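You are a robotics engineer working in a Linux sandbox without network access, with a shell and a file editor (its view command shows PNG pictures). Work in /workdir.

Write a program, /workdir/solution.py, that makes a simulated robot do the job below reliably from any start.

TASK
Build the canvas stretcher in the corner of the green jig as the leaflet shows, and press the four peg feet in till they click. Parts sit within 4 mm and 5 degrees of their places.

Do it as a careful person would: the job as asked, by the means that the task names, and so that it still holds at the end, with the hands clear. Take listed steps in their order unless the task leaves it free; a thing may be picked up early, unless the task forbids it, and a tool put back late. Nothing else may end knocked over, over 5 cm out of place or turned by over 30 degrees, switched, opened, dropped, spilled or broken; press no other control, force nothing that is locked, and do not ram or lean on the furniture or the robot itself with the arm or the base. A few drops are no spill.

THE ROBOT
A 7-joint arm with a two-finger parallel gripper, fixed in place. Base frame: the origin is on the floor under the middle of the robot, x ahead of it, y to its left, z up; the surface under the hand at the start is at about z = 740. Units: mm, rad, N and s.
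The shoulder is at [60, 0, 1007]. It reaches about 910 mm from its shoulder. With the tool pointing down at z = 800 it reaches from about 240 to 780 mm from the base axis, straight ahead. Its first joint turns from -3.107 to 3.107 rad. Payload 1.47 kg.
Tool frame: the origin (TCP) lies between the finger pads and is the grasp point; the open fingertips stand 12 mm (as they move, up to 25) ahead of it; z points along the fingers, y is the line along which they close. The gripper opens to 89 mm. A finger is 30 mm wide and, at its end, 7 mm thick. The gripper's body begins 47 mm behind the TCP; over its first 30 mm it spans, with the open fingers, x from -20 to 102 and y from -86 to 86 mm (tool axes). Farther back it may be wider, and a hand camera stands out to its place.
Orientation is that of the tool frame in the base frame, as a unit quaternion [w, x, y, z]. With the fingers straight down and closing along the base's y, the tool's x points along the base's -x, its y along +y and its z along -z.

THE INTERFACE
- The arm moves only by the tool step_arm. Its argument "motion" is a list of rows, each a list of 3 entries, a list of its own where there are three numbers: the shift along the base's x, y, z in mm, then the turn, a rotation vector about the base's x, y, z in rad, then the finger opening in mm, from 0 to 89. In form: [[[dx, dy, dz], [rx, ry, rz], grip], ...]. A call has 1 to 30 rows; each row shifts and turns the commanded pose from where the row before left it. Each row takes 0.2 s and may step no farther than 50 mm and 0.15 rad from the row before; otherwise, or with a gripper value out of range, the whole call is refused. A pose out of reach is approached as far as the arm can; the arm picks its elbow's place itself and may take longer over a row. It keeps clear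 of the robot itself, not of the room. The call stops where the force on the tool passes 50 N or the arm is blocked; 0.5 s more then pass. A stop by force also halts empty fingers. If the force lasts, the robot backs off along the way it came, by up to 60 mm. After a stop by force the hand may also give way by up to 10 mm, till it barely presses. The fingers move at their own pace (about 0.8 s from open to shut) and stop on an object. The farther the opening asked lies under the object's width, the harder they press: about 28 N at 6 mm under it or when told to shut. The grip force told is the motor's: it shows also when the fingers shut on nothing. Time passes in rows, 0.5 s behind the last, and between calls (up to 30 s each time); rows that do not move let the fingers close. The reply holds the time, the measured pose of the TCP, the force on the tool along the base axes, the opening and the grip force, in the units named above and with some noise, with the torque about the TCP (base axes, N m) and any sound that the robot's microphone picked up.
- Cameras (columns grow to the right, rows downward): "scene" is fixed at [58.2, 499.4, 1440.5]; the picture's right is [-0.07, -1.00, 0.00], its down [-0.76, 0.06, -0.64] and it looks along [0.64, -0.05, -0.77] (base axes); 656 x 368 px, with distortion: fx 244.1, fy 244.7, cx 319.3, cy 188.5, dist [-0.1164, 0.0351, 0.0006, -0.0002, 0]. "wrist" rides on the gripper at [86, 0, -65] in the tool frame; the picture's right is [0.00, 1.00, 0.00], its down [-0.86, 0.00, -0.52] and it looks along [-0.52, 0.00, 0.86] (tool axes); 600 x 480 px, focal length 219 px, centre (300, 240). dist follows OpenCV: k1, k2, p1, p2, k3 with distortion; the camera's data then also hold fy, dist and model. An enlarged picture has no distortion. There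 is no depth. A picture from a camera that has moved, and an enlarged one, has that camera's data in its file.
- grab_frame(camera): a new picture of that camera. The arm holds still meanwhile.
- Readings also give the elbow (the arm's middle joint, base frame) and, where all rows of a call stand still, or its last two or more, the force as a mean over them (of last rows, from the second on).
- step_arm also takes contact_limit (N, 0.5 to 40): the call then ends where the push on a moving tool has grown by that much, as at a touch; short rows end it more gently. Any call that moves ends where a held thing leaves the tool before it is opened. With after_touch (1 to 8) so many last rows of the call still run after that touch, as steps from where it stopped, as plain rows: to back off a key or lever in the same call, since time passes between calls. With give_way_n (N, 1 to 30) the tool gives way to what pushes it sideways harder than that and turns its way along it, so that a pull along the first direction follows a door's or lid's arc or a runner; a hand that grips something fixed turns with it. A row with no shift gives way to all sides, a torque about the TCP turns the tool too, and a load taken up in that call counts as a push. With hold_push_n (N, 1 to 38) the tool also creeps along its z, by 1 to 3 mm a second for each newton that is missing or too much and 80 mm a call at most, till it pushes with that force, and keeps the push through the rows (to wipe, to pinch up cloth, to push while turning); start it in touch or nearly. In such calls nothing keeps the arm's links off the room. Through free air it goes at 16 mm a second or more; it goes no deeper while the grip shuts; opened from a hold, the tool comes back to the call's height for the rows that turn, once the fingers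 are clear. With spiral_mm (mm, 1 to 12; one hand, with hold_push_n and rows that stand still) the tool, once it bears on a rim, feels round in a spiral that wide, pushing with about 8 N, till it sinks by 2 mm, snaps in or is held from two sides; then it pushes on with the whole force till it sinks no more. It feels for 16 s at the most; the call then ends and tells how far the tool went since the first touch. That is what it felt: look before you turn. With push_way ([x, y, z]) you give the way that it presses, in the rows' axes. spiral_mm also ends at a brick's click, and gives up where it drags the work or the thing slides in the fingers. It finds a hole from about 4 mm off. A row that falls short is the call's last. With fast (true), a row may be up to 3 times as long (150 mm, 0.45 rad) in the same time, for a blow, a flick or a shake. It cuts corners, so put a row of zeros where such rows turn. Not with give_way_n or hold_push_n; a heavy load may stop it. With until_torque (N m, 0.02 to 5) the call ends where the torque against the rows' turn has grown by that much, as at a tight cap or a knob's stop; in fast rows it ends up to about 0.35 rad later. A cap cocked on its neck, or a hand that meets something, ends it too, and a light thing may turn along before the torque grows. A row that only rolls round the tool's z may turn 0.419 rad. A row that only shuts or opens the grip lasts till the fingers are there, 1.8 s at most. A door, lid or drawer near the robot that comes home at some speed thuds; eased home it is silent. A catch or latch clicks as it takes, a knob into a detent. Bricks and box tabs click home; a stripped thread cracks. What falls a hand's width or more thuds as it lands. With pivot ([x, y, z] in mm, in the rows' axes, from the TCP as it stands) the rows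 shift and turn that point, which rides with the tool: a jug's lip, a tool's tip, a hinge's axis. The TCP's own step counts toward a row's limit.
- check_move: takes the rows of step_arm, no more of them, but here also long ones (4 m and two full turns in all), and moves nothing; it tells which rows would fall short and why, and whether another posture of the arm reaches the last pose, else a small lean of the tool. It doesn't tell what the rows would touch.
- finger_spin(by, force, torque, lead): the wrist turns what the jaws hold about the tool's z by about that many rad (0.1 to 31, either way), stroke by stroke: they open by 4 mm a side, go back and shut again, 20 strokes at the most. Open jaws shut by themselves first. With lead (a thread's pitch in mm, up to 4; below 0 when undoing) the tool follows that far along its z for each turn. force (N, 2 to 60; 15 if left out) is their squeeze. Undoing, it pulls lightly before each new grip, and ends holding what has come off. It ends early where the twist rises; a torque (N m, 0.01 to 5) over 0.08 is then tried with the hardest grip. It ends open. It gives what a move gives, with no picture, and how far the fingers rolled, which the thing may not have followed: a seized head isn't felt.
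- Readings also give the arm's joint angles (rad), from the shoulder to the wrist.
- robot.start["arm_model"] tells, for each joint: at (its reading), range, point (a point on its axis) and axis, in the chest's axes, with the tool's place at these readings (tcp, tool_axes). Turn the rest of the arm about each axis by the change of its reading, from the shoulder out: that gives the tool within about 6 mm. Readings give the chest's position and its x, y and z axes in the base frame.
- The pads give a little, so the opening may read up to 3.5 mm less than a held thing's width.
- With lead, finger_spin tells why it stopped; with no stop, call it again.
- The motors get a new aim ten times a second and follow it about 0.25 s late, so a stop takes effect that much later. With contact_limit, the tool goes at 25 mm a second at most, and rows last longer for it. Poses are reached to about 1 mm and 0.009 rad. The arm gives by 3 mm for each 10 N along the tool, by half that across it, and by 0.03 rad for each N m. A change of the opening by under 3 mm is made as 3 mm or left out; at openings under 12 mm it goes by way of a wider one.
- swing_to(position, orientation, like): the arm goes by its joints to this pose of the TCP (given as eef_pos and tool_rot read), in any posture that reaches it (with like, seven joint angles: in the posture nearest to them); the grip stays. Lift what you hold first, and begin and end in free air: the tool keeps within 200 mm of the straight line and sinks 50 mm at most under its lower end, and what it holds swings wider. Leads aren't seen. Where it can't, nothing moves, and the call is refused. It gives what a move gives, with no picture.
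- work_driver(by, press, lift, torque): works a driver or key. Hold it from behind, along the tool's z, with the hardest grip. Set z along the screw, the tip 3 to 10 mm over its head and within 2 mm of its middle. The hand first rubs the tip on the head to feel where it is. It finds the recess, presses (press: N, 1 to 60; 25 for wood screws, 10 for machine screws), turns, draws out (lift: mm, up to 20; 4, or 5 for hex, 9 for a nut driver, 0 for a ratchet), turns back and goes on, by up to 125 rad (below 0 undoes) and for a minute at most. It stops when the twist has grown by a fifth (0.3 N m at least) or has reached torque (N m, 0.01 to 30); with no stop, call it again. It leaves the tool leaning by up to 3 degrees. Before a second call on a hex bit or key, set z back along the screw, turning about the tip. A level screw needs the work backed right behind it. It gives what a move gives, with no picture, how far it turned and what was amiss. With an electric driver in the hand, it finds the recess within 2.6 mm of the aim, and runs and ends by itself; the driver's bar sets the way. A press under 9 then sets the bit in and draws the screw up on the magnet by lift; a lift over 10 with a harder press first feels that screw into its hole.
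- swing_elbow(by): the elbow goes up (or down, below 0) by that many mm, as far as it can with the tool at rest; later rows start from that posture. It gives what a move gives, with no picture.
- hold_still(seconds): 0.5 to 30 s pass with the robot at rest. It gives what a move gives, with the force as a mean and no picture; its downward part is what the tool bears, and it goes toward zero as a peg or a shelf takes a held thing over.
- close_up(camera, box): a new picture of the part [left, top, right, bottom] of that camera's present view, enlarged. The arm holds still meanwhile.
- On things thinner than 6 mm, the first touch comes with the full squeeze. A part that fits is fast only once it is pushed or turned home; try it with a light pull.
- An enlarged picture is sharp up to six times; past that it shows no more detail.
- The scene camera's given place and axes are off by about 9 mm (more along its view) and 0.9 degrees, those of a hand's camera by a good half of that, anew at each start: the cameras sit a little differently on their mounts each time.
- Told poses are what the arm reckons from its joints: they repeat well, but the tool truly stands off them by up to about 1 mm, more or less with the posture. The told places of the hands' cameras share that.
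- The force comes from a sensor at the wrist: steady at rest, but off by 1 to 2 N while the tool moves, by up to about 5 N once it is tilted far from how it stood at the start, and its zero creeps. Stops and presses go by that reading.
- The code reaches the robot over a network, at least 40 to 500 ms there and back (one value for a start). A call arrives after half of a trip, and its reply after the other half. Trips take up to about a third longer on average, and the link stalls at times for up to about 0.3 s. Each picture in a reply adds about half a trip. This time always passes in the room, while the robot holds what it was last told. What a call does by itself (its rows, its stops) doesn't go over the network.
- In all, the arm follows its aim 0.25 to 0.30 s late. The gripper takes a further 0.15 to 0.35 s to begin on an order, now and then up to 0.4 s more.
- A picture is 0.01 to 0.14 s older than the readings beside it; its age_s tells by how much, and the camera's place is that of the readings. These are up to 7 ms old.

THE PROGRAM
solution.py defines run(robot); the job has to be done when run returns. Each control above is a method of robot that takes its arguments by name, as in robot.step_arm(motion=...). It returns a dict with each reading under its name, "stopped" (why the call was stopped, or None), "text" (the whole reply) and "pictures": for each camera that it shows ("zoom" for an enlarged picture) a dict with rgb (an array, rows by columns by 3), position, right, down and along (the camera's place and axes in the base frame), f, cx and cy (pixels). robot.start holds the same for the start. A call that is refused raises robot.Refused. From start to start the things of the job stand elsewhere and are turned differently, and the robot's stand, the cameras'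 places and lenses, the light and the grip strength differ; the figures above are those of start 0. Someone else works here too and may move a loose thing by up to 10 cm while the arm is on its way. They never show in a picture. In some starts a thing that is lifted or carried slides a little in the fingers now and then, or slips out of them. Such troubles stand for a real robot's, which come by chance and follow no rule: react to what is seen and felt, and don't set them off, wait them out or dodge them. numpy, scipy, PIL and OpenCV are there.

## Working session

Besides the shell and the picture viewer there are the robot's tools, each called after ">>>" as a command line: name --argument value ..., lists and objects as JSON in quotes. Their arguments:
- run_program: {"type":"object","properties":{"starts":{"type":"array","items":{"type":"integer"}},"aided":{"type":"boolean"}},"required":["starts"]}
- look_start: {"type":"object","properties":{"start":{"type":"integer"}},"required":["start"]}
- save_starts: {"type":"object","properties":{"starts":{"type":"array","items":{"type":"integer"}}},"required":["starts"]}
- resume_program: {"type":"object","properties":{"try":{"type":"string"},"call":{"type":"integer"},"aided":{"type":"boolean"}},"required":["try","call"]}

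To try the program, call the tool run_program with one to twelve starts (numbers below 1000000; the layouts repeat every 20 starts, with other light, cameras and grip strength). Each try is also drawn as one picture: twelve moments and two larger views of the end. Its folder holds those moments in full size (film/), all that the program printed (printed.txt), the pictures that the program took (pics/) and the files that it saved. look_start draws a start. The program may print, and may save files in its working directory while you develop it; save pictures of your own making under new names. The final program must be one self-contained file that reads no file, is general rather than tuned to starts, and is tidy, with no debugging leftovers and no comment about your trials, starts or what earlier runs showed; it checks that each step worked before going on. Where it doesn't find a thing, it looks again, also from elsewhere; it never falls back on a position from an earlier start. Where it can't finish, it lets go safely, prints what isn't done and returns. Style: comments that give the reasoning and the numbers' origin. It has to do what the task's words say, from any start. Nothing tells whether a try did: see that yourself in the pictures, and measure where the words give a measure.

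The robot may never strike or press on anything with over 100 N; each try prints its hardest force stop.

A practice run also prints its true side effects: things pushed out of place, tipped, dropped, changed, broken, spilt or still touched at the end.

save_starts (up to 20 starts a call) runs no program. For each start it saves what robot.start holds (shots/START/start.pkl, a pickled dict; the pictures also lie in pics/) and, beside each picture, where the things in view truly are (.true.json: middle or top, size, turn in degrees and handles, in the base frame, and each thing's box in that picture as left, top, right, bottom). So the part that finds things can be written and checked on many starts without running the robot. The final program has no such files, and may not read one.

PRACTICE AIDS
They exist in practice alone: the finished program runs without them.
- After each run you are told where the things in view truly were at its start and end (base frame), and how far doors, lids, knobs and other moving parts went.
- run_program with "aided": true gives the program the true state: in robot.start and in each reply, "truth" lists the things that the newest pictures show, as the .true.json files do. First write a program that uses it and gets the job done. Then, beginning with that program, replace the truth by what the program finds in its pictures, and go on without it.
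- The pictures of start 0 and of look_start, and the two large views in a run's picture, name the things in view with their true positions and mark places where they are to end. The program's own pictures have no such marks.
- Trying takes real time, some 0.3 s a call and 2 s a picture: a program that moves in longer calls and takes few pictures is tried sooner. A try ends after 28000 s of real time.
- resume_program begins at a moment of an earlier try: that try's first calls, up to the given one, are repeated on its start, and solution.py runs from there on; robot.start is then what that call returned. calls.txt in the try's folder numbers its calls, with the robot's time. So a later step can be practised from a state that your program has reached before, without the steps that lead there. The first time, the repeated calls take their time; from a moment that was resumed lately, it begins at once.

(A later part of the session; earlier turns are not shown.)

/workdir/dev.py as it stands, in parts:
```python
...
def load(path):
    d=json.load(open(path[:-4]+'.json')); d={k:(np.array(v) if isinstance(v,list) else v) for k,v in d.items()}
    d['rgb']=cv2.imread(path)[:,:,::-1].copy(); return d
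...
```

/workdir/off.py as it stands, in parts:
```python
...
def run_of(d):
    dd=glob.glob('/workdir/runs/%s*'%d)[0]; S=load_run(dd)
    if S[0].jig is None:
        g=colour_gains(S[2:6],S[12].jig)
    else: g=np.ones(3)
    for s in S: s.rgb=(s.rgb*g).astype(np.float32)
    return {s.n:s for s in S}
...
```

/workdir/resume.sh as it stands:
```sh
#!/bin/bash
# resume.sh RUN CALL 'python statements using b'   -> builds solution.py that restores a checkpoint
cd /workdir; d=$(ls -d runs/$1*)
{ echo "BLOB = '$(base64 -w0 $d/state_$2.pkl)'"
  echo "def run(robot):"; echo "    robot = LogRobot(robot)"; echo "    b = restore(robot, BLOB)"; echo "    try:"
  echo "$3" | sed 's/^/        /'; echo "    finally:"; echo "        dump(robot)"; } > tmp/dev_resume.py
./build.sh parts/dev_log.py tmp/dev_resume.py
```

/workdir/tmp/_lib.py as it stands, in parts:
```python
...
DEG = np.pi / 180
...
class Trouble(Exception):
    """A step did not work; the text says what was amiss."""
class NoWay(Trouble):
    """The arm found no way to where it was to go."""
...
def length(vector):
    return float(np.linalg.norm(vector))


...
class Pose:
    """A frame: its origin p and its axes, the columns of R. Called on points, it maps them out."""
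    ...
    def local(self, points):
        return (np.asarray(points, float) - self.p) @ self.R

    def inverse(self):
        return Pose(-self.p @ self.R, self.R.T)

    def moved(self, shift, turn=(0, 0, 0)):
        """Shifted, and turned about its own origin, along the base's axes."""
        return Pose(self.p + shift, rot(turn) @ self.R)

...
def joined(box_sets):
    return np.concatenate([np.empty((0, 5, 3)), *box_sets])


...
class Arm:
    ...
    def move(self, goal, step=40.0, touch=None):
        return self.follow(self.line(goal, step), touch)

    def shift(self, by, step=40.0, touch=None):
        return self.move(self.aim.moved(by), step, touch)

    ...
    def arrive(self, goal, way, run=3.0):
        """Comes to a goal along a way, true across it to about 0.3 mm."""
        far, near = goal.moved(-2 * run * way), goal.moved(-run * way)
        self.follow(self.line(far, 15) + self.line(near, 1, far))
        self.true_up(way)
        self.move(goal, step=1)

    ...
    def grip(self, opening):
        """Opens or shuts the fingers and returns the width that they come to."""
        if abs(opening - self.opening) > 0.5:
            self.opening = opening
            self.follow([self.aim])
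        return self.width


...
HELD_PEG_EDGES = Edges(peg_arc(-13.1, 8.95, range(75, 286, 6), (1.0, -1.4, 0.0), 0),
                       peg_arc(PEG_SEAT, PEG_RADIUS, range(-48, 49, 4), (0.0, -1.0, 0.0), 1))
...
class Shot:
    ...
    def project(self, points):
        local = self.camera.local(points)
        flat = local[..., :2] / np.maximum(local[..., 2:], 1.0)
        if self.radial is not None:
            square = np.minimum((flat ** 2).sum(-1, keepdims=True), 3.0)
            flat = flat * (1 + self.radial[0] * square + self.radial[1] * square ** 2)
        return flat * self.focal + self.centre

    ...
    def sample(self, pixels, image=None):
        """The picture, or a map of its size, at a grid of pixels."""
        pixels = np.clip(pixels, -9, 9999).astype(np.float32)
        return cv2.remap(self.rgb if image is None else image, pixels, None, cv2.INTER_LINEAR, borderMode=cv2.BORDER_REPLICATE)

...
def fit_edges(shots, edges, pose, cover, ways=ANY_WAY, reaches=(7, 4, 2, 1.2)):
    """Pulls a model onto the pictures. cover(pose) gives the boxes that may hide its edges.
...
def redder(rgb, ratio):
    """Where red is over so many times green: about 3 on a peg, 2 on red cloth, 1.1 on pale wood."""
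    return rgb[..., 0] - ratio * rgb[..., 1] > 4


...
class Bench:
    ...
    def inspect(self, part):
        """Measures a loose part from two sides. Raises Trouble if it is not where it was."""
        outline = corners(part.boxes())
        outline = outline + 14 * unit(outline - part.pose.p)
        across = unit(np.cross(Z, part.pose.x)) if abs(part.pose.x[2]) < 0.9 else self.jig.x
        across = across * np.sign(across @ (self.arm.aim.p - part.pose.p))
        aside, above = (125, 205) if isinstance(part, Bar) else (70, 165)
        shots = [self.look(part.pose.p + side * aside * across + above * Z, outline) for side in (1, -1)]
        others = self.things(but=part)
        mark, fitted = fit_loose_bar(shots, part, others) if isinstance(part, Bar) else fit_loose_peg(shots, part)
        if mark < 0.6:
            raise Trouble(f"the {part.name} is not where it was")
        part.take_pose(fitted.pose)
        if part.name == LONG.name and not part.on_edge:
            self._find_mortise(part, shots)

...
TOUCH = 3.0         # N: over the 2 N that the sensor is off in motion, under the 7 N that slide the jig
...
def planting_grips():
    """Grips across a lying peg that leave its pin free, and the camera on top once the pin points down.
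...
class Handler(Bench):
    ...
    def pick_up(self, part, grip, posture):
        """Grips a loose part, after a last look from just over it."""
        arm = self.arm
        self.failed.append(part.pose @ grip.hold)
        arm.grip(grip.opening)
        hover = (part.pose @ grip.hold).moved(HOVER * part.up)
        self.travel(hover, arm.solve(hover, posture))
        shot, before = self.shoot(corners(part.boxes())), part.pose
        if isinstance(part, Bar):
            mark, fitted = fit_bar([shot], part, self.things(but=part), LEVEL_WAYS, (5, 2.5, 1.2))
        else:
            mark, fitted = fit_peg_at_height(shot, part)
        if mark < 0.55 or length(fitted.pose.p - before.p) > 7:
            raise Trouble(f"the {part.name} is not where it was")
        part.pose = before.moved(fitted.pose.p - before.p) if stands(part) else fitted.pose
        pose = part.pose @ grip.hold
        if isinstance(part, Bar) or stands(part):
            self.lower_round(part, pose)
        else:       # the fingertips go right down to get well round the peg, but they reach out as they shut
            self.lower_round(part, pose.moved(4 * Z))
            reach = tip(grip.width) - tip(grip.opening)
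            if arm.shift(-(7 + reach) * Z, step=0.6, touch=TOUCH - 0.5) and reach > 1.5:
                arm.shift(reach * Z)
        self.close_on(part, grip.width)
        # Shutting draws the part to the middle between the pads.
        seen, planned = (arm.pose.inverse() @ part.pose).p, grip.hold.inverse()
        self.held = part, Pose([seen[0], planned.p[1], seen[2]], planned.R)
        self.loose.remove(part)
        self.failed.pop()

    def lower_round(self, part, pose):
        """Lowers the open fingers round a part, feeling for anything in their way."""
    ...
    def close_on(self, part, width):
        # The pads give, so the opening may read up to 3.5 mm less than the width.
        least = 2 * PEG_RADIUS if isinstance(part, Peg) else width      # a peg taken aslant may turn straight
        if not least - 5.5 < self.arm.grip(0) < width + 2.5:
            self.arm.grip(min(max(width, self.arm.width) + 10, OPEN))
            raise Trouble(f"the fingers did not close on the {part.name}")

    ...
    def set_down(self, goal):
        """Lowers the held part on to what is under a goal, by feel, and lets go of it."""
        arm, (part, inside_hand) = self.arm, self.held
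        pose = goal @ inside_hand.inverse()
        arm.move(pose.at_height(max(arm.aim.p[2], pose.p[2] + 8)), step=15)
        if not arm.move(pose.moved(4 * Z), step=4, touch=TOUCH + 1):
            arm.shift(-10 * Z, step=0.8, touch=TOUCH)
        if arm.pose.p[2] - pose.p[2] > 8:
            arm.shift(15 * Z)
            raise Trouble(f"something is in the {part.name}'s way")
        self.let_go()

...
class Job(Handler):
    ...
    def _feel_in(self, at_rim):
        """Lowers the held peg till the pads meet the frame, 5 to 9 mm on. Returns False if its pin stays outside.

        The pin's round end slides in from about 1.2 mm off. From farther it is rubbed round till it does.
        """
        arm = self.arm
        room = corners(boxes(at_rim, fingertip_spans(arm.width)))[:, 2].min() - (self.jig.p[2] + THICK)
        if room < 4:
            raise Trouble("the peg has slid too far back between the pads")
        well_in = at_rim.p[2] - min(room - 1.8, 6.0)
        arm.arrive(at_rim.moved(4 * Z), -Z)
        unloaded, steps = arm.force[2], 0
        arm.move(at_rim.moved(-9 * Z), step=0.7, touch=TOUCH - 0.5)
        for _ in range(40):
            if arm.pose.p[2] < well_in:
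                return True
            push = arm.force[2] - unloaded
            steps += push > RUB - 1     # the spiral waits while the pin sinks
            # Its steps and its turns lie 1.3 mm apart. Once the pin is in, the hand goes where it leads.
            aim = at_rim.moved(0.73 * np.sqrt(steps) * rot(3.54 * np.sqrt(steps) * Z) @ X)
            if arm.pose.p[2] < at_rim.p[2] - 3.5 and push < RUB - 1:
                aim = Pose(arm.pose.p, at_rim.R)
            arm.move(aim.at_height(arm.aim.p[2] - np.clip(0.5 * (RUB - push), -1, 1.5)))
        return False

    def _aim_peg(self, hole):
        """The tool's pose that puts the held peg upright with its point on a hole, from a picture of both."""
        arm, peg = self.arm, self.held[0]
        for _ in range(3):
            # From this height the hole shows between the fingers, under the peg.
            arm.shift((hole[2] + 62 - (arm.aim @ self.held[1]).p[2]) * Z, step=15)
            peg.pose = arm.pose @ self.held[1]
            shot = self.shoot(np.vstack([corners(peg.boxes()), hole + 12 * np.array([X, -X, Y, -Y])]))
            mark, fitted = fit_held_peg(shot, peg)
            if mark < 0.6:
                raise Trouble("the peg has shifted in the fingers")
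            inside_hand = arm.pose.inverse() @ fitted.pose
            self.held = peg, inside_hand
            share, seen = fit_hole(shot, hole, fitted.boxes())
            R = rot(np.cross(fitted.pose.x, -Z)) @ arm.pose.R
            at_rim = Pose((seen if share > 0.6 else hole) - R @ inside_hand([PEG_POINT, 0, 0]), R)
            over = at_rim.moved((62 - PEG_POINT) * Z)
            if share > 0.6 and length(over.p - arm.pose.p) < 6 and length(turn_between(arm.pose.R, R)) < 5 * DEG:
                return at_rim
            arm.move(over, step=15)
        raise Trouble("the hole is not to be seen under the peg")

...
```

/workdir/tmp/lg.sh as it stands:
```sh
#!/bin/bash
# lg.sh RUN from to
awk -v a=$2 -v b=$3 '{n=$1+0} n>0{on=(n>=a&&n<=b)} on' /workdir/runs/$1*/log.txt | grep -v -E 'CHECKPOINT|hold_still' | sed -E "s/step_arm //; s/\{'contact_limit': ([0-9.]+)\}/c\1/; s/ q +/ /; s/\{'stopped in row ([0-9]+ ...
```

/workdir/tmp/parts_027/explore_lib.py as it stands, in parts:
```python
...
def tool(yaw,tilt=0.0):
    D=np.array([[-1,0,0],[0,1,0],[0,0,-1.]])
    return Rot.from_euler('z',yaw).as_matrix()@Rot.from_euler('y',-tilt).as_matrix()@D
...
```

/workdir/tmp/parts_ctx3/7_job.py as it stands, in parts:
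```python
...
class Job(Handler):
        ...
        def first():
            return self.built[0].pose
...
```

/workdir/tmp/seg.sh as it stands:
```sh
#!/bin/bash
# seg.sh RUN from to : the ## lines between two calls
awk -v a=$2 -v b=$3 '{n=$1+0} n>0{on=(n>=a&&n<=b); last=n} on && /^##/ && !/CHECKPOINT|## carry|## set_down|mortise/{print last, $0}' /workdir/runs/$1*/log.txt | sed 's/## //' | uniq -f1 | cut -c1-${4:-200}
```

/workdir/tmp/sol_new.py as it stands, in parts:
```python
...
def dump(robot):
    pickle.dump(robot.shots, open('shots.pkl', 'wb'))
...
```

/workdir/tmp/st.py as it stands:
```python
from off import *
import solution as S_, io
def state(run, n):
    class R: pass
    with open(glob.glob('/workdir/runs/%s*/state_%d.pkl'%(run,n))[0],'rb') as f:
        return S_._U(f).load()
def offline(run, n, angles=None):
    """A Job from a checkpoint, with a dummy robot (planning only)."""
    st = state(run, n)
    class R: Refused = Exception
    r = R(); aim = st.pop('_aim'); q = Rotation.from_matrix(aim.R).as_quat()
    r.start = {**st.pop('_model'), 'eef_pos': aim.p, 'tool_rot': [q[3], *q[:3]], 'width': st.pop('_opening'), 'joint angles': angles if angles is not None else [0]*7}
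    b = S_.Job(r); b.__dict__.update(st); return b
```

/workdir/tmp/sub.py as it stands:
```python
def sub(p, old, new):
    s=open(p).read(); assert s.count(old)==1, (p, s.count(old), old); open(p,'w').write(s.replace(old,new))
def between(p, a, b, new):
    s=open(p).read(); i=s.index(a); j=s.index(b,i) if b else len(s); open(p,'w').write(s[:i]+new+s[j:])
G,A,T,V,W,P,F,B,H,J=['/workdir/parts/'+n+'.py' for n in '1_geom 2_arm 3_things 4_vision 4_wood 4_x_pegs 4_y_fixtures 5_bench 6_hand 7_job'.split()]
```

```bash
cd /workdir && cat > tmp/collect_held.py <<'E'
from st import *
import re
out=[]
for d in sorted(glob.glob('/workdir/runs/0[23]*')):
    if int(d.split('/')[-1][:3]) not in (24,26,27,30) or not os.path.exists(d+'/shots.pkl'): continue
    D=run_of(d.split('/')[-1])
    for n,s in D.items():
        if s.width<22 and s.tool.z[2]>-0.8 and s.focal[0]>600: 
            s.rgb=s.rgb.astype(np.float16); out.append((d.split('/')[-1],n,s))
    del D
pickle.dump(out,open('/workdir/tmp/held.pkl','wb')); print(len(out))
E
./py tmp/collect_held.py
cat > tmp/t39.py <<'E'
from off import *
H=pickle.load(open('/workdir/tmp/held.pkl','rb'))
g=planting_grips()[0]
def one(s,pose):
    s.hand=joined([])
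    pose, shares = fit_edges([s], HELD_PEG_EDGES, pose, lambda _: s.hand, reaches=(7, 4, 2, 1, 0.5))
    out=s.sample(s.project(pose(HELD_PEG_EDGES.points+1.5*HELD_PEG_EDGES.out))[None])[0]
    red=redder(out,2.25)
    return min(shares.get(k,0) for k in (0,1)), max(red[HELD_PEG_EDGES.group==k].mean() for k in (0,1)), pose
for name,n,s in H:
    s.rgb=s.rgb.astype(np.float32)
    base=s.tool@g.hold.inverse(); row=[]; first=None
    for slid in (0,8,16,24,30):
        m,r,p=one(s,base.moved(slid*base.x))
        if first is None: first=p; row.append('%.2f/%.2f'%(m,r))
        elif length(p.p-first.p)>1.5 and m>0.5: row.append('[%d: %.2f/%.2f %s]'%(slid,m,r,((p.p-base.p)@base.R).round().astype(int)))
    if len(row)>1 or row[0]!='1.00/0.00': print(name[4:],n,' '.join(row))
    s.rgb=None
E
./py tmp/t39.py
```

```text
86
start22 344 1.00/0.00 [16: 1.00/0.03 [2 2 2]]
start22 470 1.00/0.00 [24: 0.69/0.14 [-12   0  14]]
start23 382 1.00/0.00 [16: 1.00/0.00 [1 1 1]]
start23 425 1.00/0.00 [16: 1.00/0.00 [1 0 0]]
start24 521 1.00/0.00 [24: 0.69/0.08 [-12  -1  13]]
start25 443 1.00/0.00 [24: 0.56/0.06 [-3  0  3]] [30: 0.64/0.31 [16  0  5]]
start26 532 1.00/0.00 [30: 0.53/0.19 [-9 -1 10]]
start28 486 1.00/0.00 [16: 1.00/0.00 [0 0 2]]
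start29 470 1.00/0.00 [16: 1.00/0.00 [1 0 1]]
start31 367 1.00/0.00 [8: 0.52/0.00 [-4 -2  1]]
start33 487 1.00/0.00 [8: 1.00/0.00 [-1  1  1]] [24: 0.53/0.00 [-2  0  2]]
start34 416 1.00/0.00 [24: 0.56/0.31 [18  0  1]]
start34 458 1.00/0.00 [8: 1.00/0.00 [-2  0  2]]
start34 503 1.00/0.00 [16: 1.00/0.00 [2 0 0]]
start35 386 1.00/0.00 [24: 0.52/0.31 [45  1 -3]]
start36 589 1.00/0.00 [16: 1.00/0.00 [1 1 1]]
start38 409 1.00/0.00 [16: 1.00/0.00 [1 1 0]]
start38 537 0.59/0.40 [8: 1.00/0.36 [26  0 -3]] [16: 0.86/0.00 [15  1  4]] [24: 0.83/0.00 [14  1  4]] [30: 0.86/0.00 [14  1  4]]
start40 543 1.00/0.00 [8: 1.00/0.00 [1 0 0]]
start41 445 1.00/0.00 [30: 0.60/0.14 [-5 -2  4]]
start41 588 1.00/0.00 [16: 1.00/0.00 [ 0 -1  0]] [24: 1.00/0.00 [ 0 -1  0]]
start56 496 1.00/0.00 [24: 1.00/0.00 [0 0 1]]
start56 603 1.00/0.00 [16: 1.00/0.00 [ 2 -1  1]]
```

```bash
cd /workdir && cat > tmp/boards.py <<'E'
from st import *
for run in sys.argv[1:]:
    ns=sorted(int(f.split('_')[-1][:-4]) for f in glob.glob('/workdir/runs/%s*/state_*.pkl'%run)); last=None; out=[]
    for n in ns:
        st=state(run,n); r=(st['jig'].local(st['rack'][:,0])[:,:2].round().tolist(), st['jig'].local(st['boards'][:1,0])[:,:2].round().tolist())
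        key=st['boards'].tobytes()
        if key!=last: out.append('%d rack %s board %s'%(n,*r))
        last=key
    print(run,' | '.join(out))
E
./py tmp/boards.py 030_start37 030_start39 030_start38 027_start36; tmp/seg.sh 030_start39 376 601 200 | grep -v check_frame; tmp/lg.sh 030_start39 556 568 260 | cut -c1-190
```

```text
030_start37 53 rack [[356.0, 0.0]] board [[291.0, -1.0]] | 133 rack [[356.0, 0.0]] board [[291.0, 0.0]] | 279 rack [[356.0, -1.0]] board [[292.0, -1.0]] | 308 rack [[356.0, -1.0]] board [[291.0, -0.0]] | 442 rack [[355.0, -1.0]] board [[290.0, -1.0]]
030_start39 55 rack [[354.0, 0.0]] board [[291.0, 1.0]] | 451 rack [[355.0, 1.0]] board [[290.0, 0.0]] | 585 rack [[356.0, 10.0]] board [[292.0, 11.0]]
030_start38 57 rack [[354.0, 0.0]] board [[290.0, 0.0]] | 324 rack [[356.0, -0.0]] board [[291.0, 1.0]] | 471 rack [[356.0, 5.0]] board [[291.0, 6.0]] | 561 rack [[356.0, 5.0]] board [[292.0, 4.0]] | 753 rack [[356.0, 5.0]] board [[292.0, 4.0]] | 770 rack [[357.0, 4.0]] board [[292.0, 4.0]] | 790 rack [[357.0, 5.0]] board [[292.0, 4.0]] | 809 rack [[356.0, 5.0]] board [[292.0, 4.0]] | 826 rack [[357.0, 4.0]] board [[293.0, 4.0]] | 846 rack [[357.0, 4.0]] board [[292.0, 4.0]] | 865 rack [[356.0, 5.0]] board [[292.0, 4.0]] | 882 rack [[357.0, 4.0]] board [[293.0, 4.0]] | 902 rack [[357.0, 4.0]] board [[292.0, 4.0]] | 921 rack [[356.0, 5.0]] board [[292.0, 4.0]] | 938 rack [[357.0, 4.0]] board [[293.0, 4.0]] | 958 rack [[357.0, 4.0]] board [[292.0, 4.0]] | 977 rack [[356.0, 5.0]] board [[292.0, 4.0]] | 994 rack [[357.0, 4.0]] board [[292.0, 4.0]] | 1014 rack [[357.0, 4.0]] board [[292.0, 4.0]] | 1033 rack [[356.0, 5.0]] board [[292.0, 4.0]] | 1050 rack [[357.0, 4.0]] board [[293.0, 4.0]]
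027_start36 55 rack [[355.0, 0.0]] board [[289.0, 1.0]] | 399 rack [[355.0, -1.0]] board [[291.0, -1.0]] | 437 rack [[355.0, -1.0]] board [[291.0, -1.0]] | 546 rack [[355.0, 2.0]] board [[291.0, 3.0]] | 638 rack [[359.0, 3.0]] board [[294.0, 7.0]] | 677 rack [[359.0, 4.0]] board [[294.0, 7.0]]
376 slide bias 0.37 0.19 
377 plant far left peg
383 inspect peg f[293.7, 161.4, -10.9]/103 
383 pick_up peg f[293.7, 161.4, -10.9]/103 w19/41 cost 0.0 hold [-6.  0. 21.] lean 24
397 _aim_peg in hand [ 1.8  0.3 21.5] [-0.92 -0.    0.39] hole off [-0.3 -0.   0. ] 
400 _feel_in True [ 0.1 -0.4 -7.5] n400 pads 0.0 
403 press far left peg
417 press True 
418 plant far right peg
424 inspect peg f[329.9, 51.5, -4.2]/89 
424 put_aside peg foot
424 pick_up peg f[329.9, 51.5, -4.2]/89 w38/60 cost 1.7 hold [ 6. 12. 17.] lean 0
428 TROUBLE in pick_up the peg foot is not where it was
448 survey peg f[266.3, 80.4, -2.0]/172 peg f[428.8, -161.5, -11.5]/13 peg f[312.4, -158.3, -10.5]/-69 
451 plant far right peg
457 inspect peg f[266.0, 80.9, -4.3]/173 
457 pick_up peg f[266.0, 80.9, -4.3]/173 w19/41 cost 0.0 hold [-6.  0. 21.] lean 24
471 _aim_peg in hand [ 2.  -0.1 21.2] [-0.91  0.    0.41] hole off [-0.2 -0.2  0. ] 
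474 _feel_in True [ 0.4  0.2 -6.9] n474 pads 0.5 
477 press far right peg
491 press True 
492 plant near left peg
498 inspect peg f[312.1, -158.5, -10.2]/-69 
498 pick_up peg f[312.1, -158.5, -10.2]/-69 w19/41 cost 0.0 hold [-6.  0. 21.] lean 24
513 _aim_peg in hand [ 0.4  0.3 22.1] [-0.9   0.    0.43] hole off [-0.4  0.2  0. ] 
516 _feel_in True [-0.2  0.  -9.5] n516 pads -0.2 
519 press near left peg
533 press True 
534 plant near right peg
539 inspect peg f[429.5, -161.5, -10.9]/14 
539 pick_up peg f[429.5, -161.5, -10.9]/14 w19/41 cost 0.0 hold [-6.  0. 21.] lean 23
553 _aim_peg in hand [ 1.9 -0.2 21.3] [-0.92 -0.    0.39] hole off [-0.6 -0.1 -0. ] 
561 _feel_in True [-0.2 -0.4 -5.6] n561 pads 1.7 
564 press near right peg
565 TROUBLE in press no clear way for the arm
582 survey  
585 press near right peg
600 press True 
556 n19 d[ 0. 0. -13.] g0 c2.5 -> [372.0, -155.5, 808.6] F [0.0, -1.0, 2.3] w 18.9 [-2.304,0.522,1.208,2.724,1.196,0.737,-2.754] r9 TOUCH
557 n1 d[ 0. 0. -1.5] g0 -> [371.9, -155.5, 808.5] F [-0.4, -1.0, 5.8] w 18.9 [-2.302,0.525,1.204,2.723,1.194,0.738,-2.754] 
558 n1 d[-0.7 -0.3 0. ] g0 -> [371.7, -155.6, 808.5] F [0.7, -0.2, 5.4] w 18.9 [-2.302,0.527,1.203,2.721,1.190,0.740,-2.754] 
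559 n1 d[ 1. -0.7 -0.2] g0 -> [372.5, -156.0, 806.3] F [-0.2, -0.3, 1.8] w 18.9 [-2.290,0.534,1.194,2.719,1.192,0.730,-2.758] 
560 n1 d[ 0. 0. -1.5] g0 -> [372.4, -156.2, 805.4] F [0.2, -0.8, 2.2] w 18.9 [-2.286,0.538,1.190,2.717,1.192,0.726,-2.759] 
561 n1 d[-0.5 0.5 -1.5] g0 -> [372.4, -156.1, 803.5] F [0.2, -0.8, 1.8] w 18.9 [-2.281,0.545,1.183,2.716,1.192,0.721,-2.765] 
## _feel_in True [-0.2 -0.4 -5.6] n561 pads 1.7 
562 n1 d[0. 0. 0.] g33 -> [372.5, -156.1, 803.6] F [0.1, -0.6, 1.8] w 32.3 [-2.281,0.545,1.183,2.716,1.192,0.721,-2.763] 
563 n3 d[ 0. 0. 45.] g33 -> [371.8, -156.3, 849.0] F [0.0, -0.7, 1.9] w 32.3 [-2.599,0.305,1.527,2.752,1.246,0.923,-2.658] 
## press near right peg
565 n1 d[0. 0. 0.] g0 -> [371.7, -156.5, 849.1] F [0.0, -0.7, 1.9] w 0.0 [-2.595,0.309,1.520,2.752,1.243,0.923,-2.658] 
## TROUBLE in press no clear way for the arm
566 n1 d[0. 0. 0.] g0 -> [371.7, -156.5, 849.1] F [0.0, -0.7, 1.9] w 0.0 [-2.595,0.309,1.520,2.752,1.243,0.923,-2.658] 
567 n1 d[0. 0. 0.] g89 -> [371.7, -156.5, 849.1] F [0.1, -0.8, 2.1] w 88.8 [-2.595,0.309,1.520,2.752,1.243,0.923,-2.658] 
568 swing_to -> [478.7, -290.0, 1014.6] F [-0.3, 0.2, 1.5] w 88.8 [-0.632,0.106,0.028,1.777,-0.003,1.258,-0.607] 
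```

```bash
cd /workdir && tmp/lg.sh 030_start39 458 471 260 | cut -c1-190; tmp/lg.sh 030_start39 540 556 260 | cut -c1-190
```

```text
458 n1 d[0. 0. 0.] g41 -> [611.9, -241.8, 843.6] F [0.1, 0.1, 0.8] w 41.2 [-0.143,0.553,-0.260,1.688,-0.045,0.867,1.332] 
460 n5 d[-76.8 -69.9 -22.5] w0.59 g41 -> [535.1, -312.7, 822.1] F [-0.1, 0.2, 1.9] w 41.2 [-0.639,0.665,-0.093,1.527,0.422,1.222,0.771] 
461 close_up 'box': [254, 190, 354, 270]}
462 n4 d[ -0.2 -0.1 -10. ] w0.01 g41 -> [535.0, -312.2, 811.4] F [0.0, 0.3, 1.8] w 41.2 [-0.641,0.689,-0.091,1.518,0.421,1.216,0.763] 
463 n4 d[-0.2 -0.3 -3. ] g41 -> [534.4, -312.8, 808.3] F [0.1, 0.4, 1.8] w 41.2 [-0.646,0.691,-0.089,1.524,0.431,1.208,0.757] 
464 n10 d[ 0. 0. -28.] g41 c4.0 -> [534.4, -313.3, 780.3] F [0.0, 0.4, 1.7] w 41.2 [-0.648,0.738,-0.084,1.529,0.443,1.159,0.738] 
465 n14 d[ 0. 0. -8.] g41 c2.5 -> [535.0, -312.7, 774.4] F [0.2, 0.3, 2.3] w 41.2 [-0.646,0.750,-0.084,1.529,0.445,1.150,0.735] r14 TOUCH
466 n1 d[0. 0. 0.] g0 -> [534.9, -313.3, 775.5] F [-0.2, 0.4, 4.3] w 18.5 [-0.646,0.749,-0.084,1.527,0.443,1.152,0.737] 
## carry 
468 n30 d[ 4.4 105.8 59.4] w2.28 g0 -> [540.0, -206.4, 834.2] F [0.4, -0.1, 1.2] w 18.5 [-1.171,0.307,0.684,2.279,0.916,0.401,-1.789] 
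469 n13 d[20.4 41.4 -9.6] w1.26 g0 -> [559.5, -166.4, 823.9] F [0.4, 0.2, 2.1] w 18.5 [-1.112,1.093,0.670,1.325,0.358,1.583,-2.224] 
470 n2 d[ 0. 0. 23.] g0 -> [559.3, -165.4, 846.8] F [-0.1, 0.2, 2.0] w 18.5 [-1.124,1.051,0.684,1.340,0.374,1.600,-2.203] 
471 close_up 'box': [251, 263, 357, 348]}
## _aim_peg in hand [ 2. -0.1 21.2] [-0.91 0. 0.41] hole off [-0.2 -0.2 0. ] 
540 n1 d[0. 0. 0.] g41 -> [168.3, -477.7, 822.8] F [0.0, -0.3, 1.4] w 41.2 [-1.438,0.255,-0.017,2.203,0.564,0.693,-1.803] 
541 n1 d[ 0. 0. 26.9] g41 -> [168.4, -476.8, 850.0] F [-0.3, -0.2, 1.5] w 41.2 [-1.431,0.195,-0.031,2.194,0.525,0.752,-1.758] 
542 swing_to -> [292.1, -462.0, 849.7] F [-0.4, -0.2, 0.8] w 41.2 [-1.862,0.218,0.726,2.344,-0.756,0.305,-2.300] 
543 n1 d[ -0.2 -0.3 -34.7] g41 -> [292.0, -463.0, 815.5] F [0.0, -0.4, 1.3] w 41.2 [-1.747,0.314,0.581,2.320,-0.983,0.253,-2.115] 
544 close_up 'box': [254, 189, 354, 269]}
545 n4 d[ 0. -0.4 -10. ] w0.01 g41 -> [291.5, -462.9, 805.1] F [0.2, -0.2, 1.1] w 41.2 [-1.717,0.340,0.543,2.311,-1.042,0.239,-2.066] 
546 n4 d[ 0.4 0.2 -3. ] g41 -> [291.4, -462.7, 801.9] F [-0.1, -0.5, 1.0] w 41.2 [-1.710,0.349,0.531,2.309,-1.063,0.230,-2.059] 
547 n10 d[ 0. 0. -28.] g41 c4.0 -> [291.9, -462.2, 773.9] F [0.1, -0.4, 1.1] w 41.2 [-1.621,0.422,0.424,2.271,-1.236,0.199,-1.901] 
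548 n14 d[ 0. 0. -8.] g41 c2.5 -> [292.3, -462.3, 768.3] F [0.0, -0.2, 1.5] w 41.2 [-1.604,0.438,0.405,2.262,-1.269,0.195,-1.869] r13 TOUCH
549 n1 d[0. 0. 0.] g0 -> [292.5, -462.8, 769.2] F [0.1, 0.1, 4.1] w 18.9 [-1.606,0.436,0.408,2.262,-1.264,0.195,-1.874] 
## carry 
551 n27 d[ 81.2 307.1 54.9] w1.97 g0 -> [373.1, -154.8, 824.2] F [0.1, -0.8, 1.9] w 18.9 [-2.379,0.482,1.283,2.733,1.192,0.789,-2.724] 
552 n2 d[ 0. 0. 23.] g0 -> [372.5, -155.4, 846.2] F [-0.1, -0.7, 1.7] w 18.9 [-2.536,0.372,1.452,2.747,1.215,0.887,-2.669] 
553 close_up 'box': [252, 262, 356, 344]}
## _aim_peg in hand [ 1.9 -0.2 21.3] [-0.92 -0. 0.39] hole off [-0.6 -0.1 -0. ] 
554 n5 d[ -0.5 -0.2 -30.1] w0.02 g0 -> [372.9, -155.4, 817.1] F [0.1, -0.9, 1.8] w 18.9 [-2.340,0.487,1.253,2.728,1.197,0.768,-2.738] 
555 n4 d[-0.3 -0.3 -3. ] w0.01 g0 -> [372.1, -155.8, 813.8] F [0.0, -0.9, 1.8] w 18.9 [-2.330,0.497,1.237,2.728,1.201,0.756,-2.740] 
556 n19 d[ 0. 0. -13.] g0 c2.5 -> [372.0, -155.5, 808.6] F [0.0, -1.0, 2.3] w 18.9 [-2.304,0.522,1.208,2.724,1.196,0.737,-2.754] r9 TOUCH
```

```bash
cd /workdir && cp -r parts tmp/parts_030 && cat > tmp/e1.py <<'E'
import sys; sys.path.insert(0,'/workdir/tmp')
from sub import *
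between(H, "        else:       # the fingertips go right down", "        self.close_on(part, grip.width)", '''        else:       # the fingertips go right down to get well round the peg; nearly shut first, or they drag its board
            self.lower_round(part, pose.moved(4 * Z))
            arm.grip(min(grip.opening, grip.width + 8))
            arm.shift(-7 * Z, step=0.6, touch=TOUCH - 0.5)
''')
sub(H, '''raise Trouble(f"something is in the {part.name}'s way")''', '''raise NoWay(f"something is in the {part.name}'s way")''')
sub(J, '''            if mark < 0.6:
                raise Trouble("the peg has shifted in the fingers")
''', '''            # Slid farther, it is half hidden by the pads and cannot be measured. It may hang by its head, 22 mm lower.
            if mark < 0.8 or length(fitted.pose.p - peg.pose.p) > 11 or fitted.pose.x @ peg.pose.x < np.cos(15 * DEG):
                self.held = peg, self.held[1] @ Pose(22 * X)
                raise Trouble("the peg has slid in the fingers")
''')
sub(J, "            arm.move(over, step=15)\n        raise Trouble(\"the hole", "            arm.move(over, step=4, touch=TOUCH + 1)\n        raise Trouble(\"the hole")
sub(J, '''        arm.arrive(at_rim.moved(4 * Z), -Z)
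''', '''        if arm.move(at_rim.moved(11 * Z), step=4, touch=TOUCH + 1):
            return False
        arm.arrive(at_rim.moved(4 * Z), -Z)
''')
E
python3 tmp/e1.py; grep -n "CHECKPOINT" runs/030_start38/log.txt | sed -n 18,24p; ./resume.sh 030_start38 516 'b.ready = True
try:
    b.plant(b.feet[2])
except Trouble as e:
    print(e); b.work()
print(b.undone())'; sed -n '516p;536,538p' runs/030_start38/calls.txt
```

```text
479:## CHECKPOINT 415 
500:## CHECKPOINT 434 
539:## CHECKPOINT 471 
569:## CHECKPOINT 497 
591:## CHECKPOINT 516 
636:## CHECKPOINT 561 
654:## CHECKPOINT 577 
516 1001.4 s hold_still
536 1046.1 s step_arm
537 1046.7 s close_up
538 1049.0 s step_arm
```

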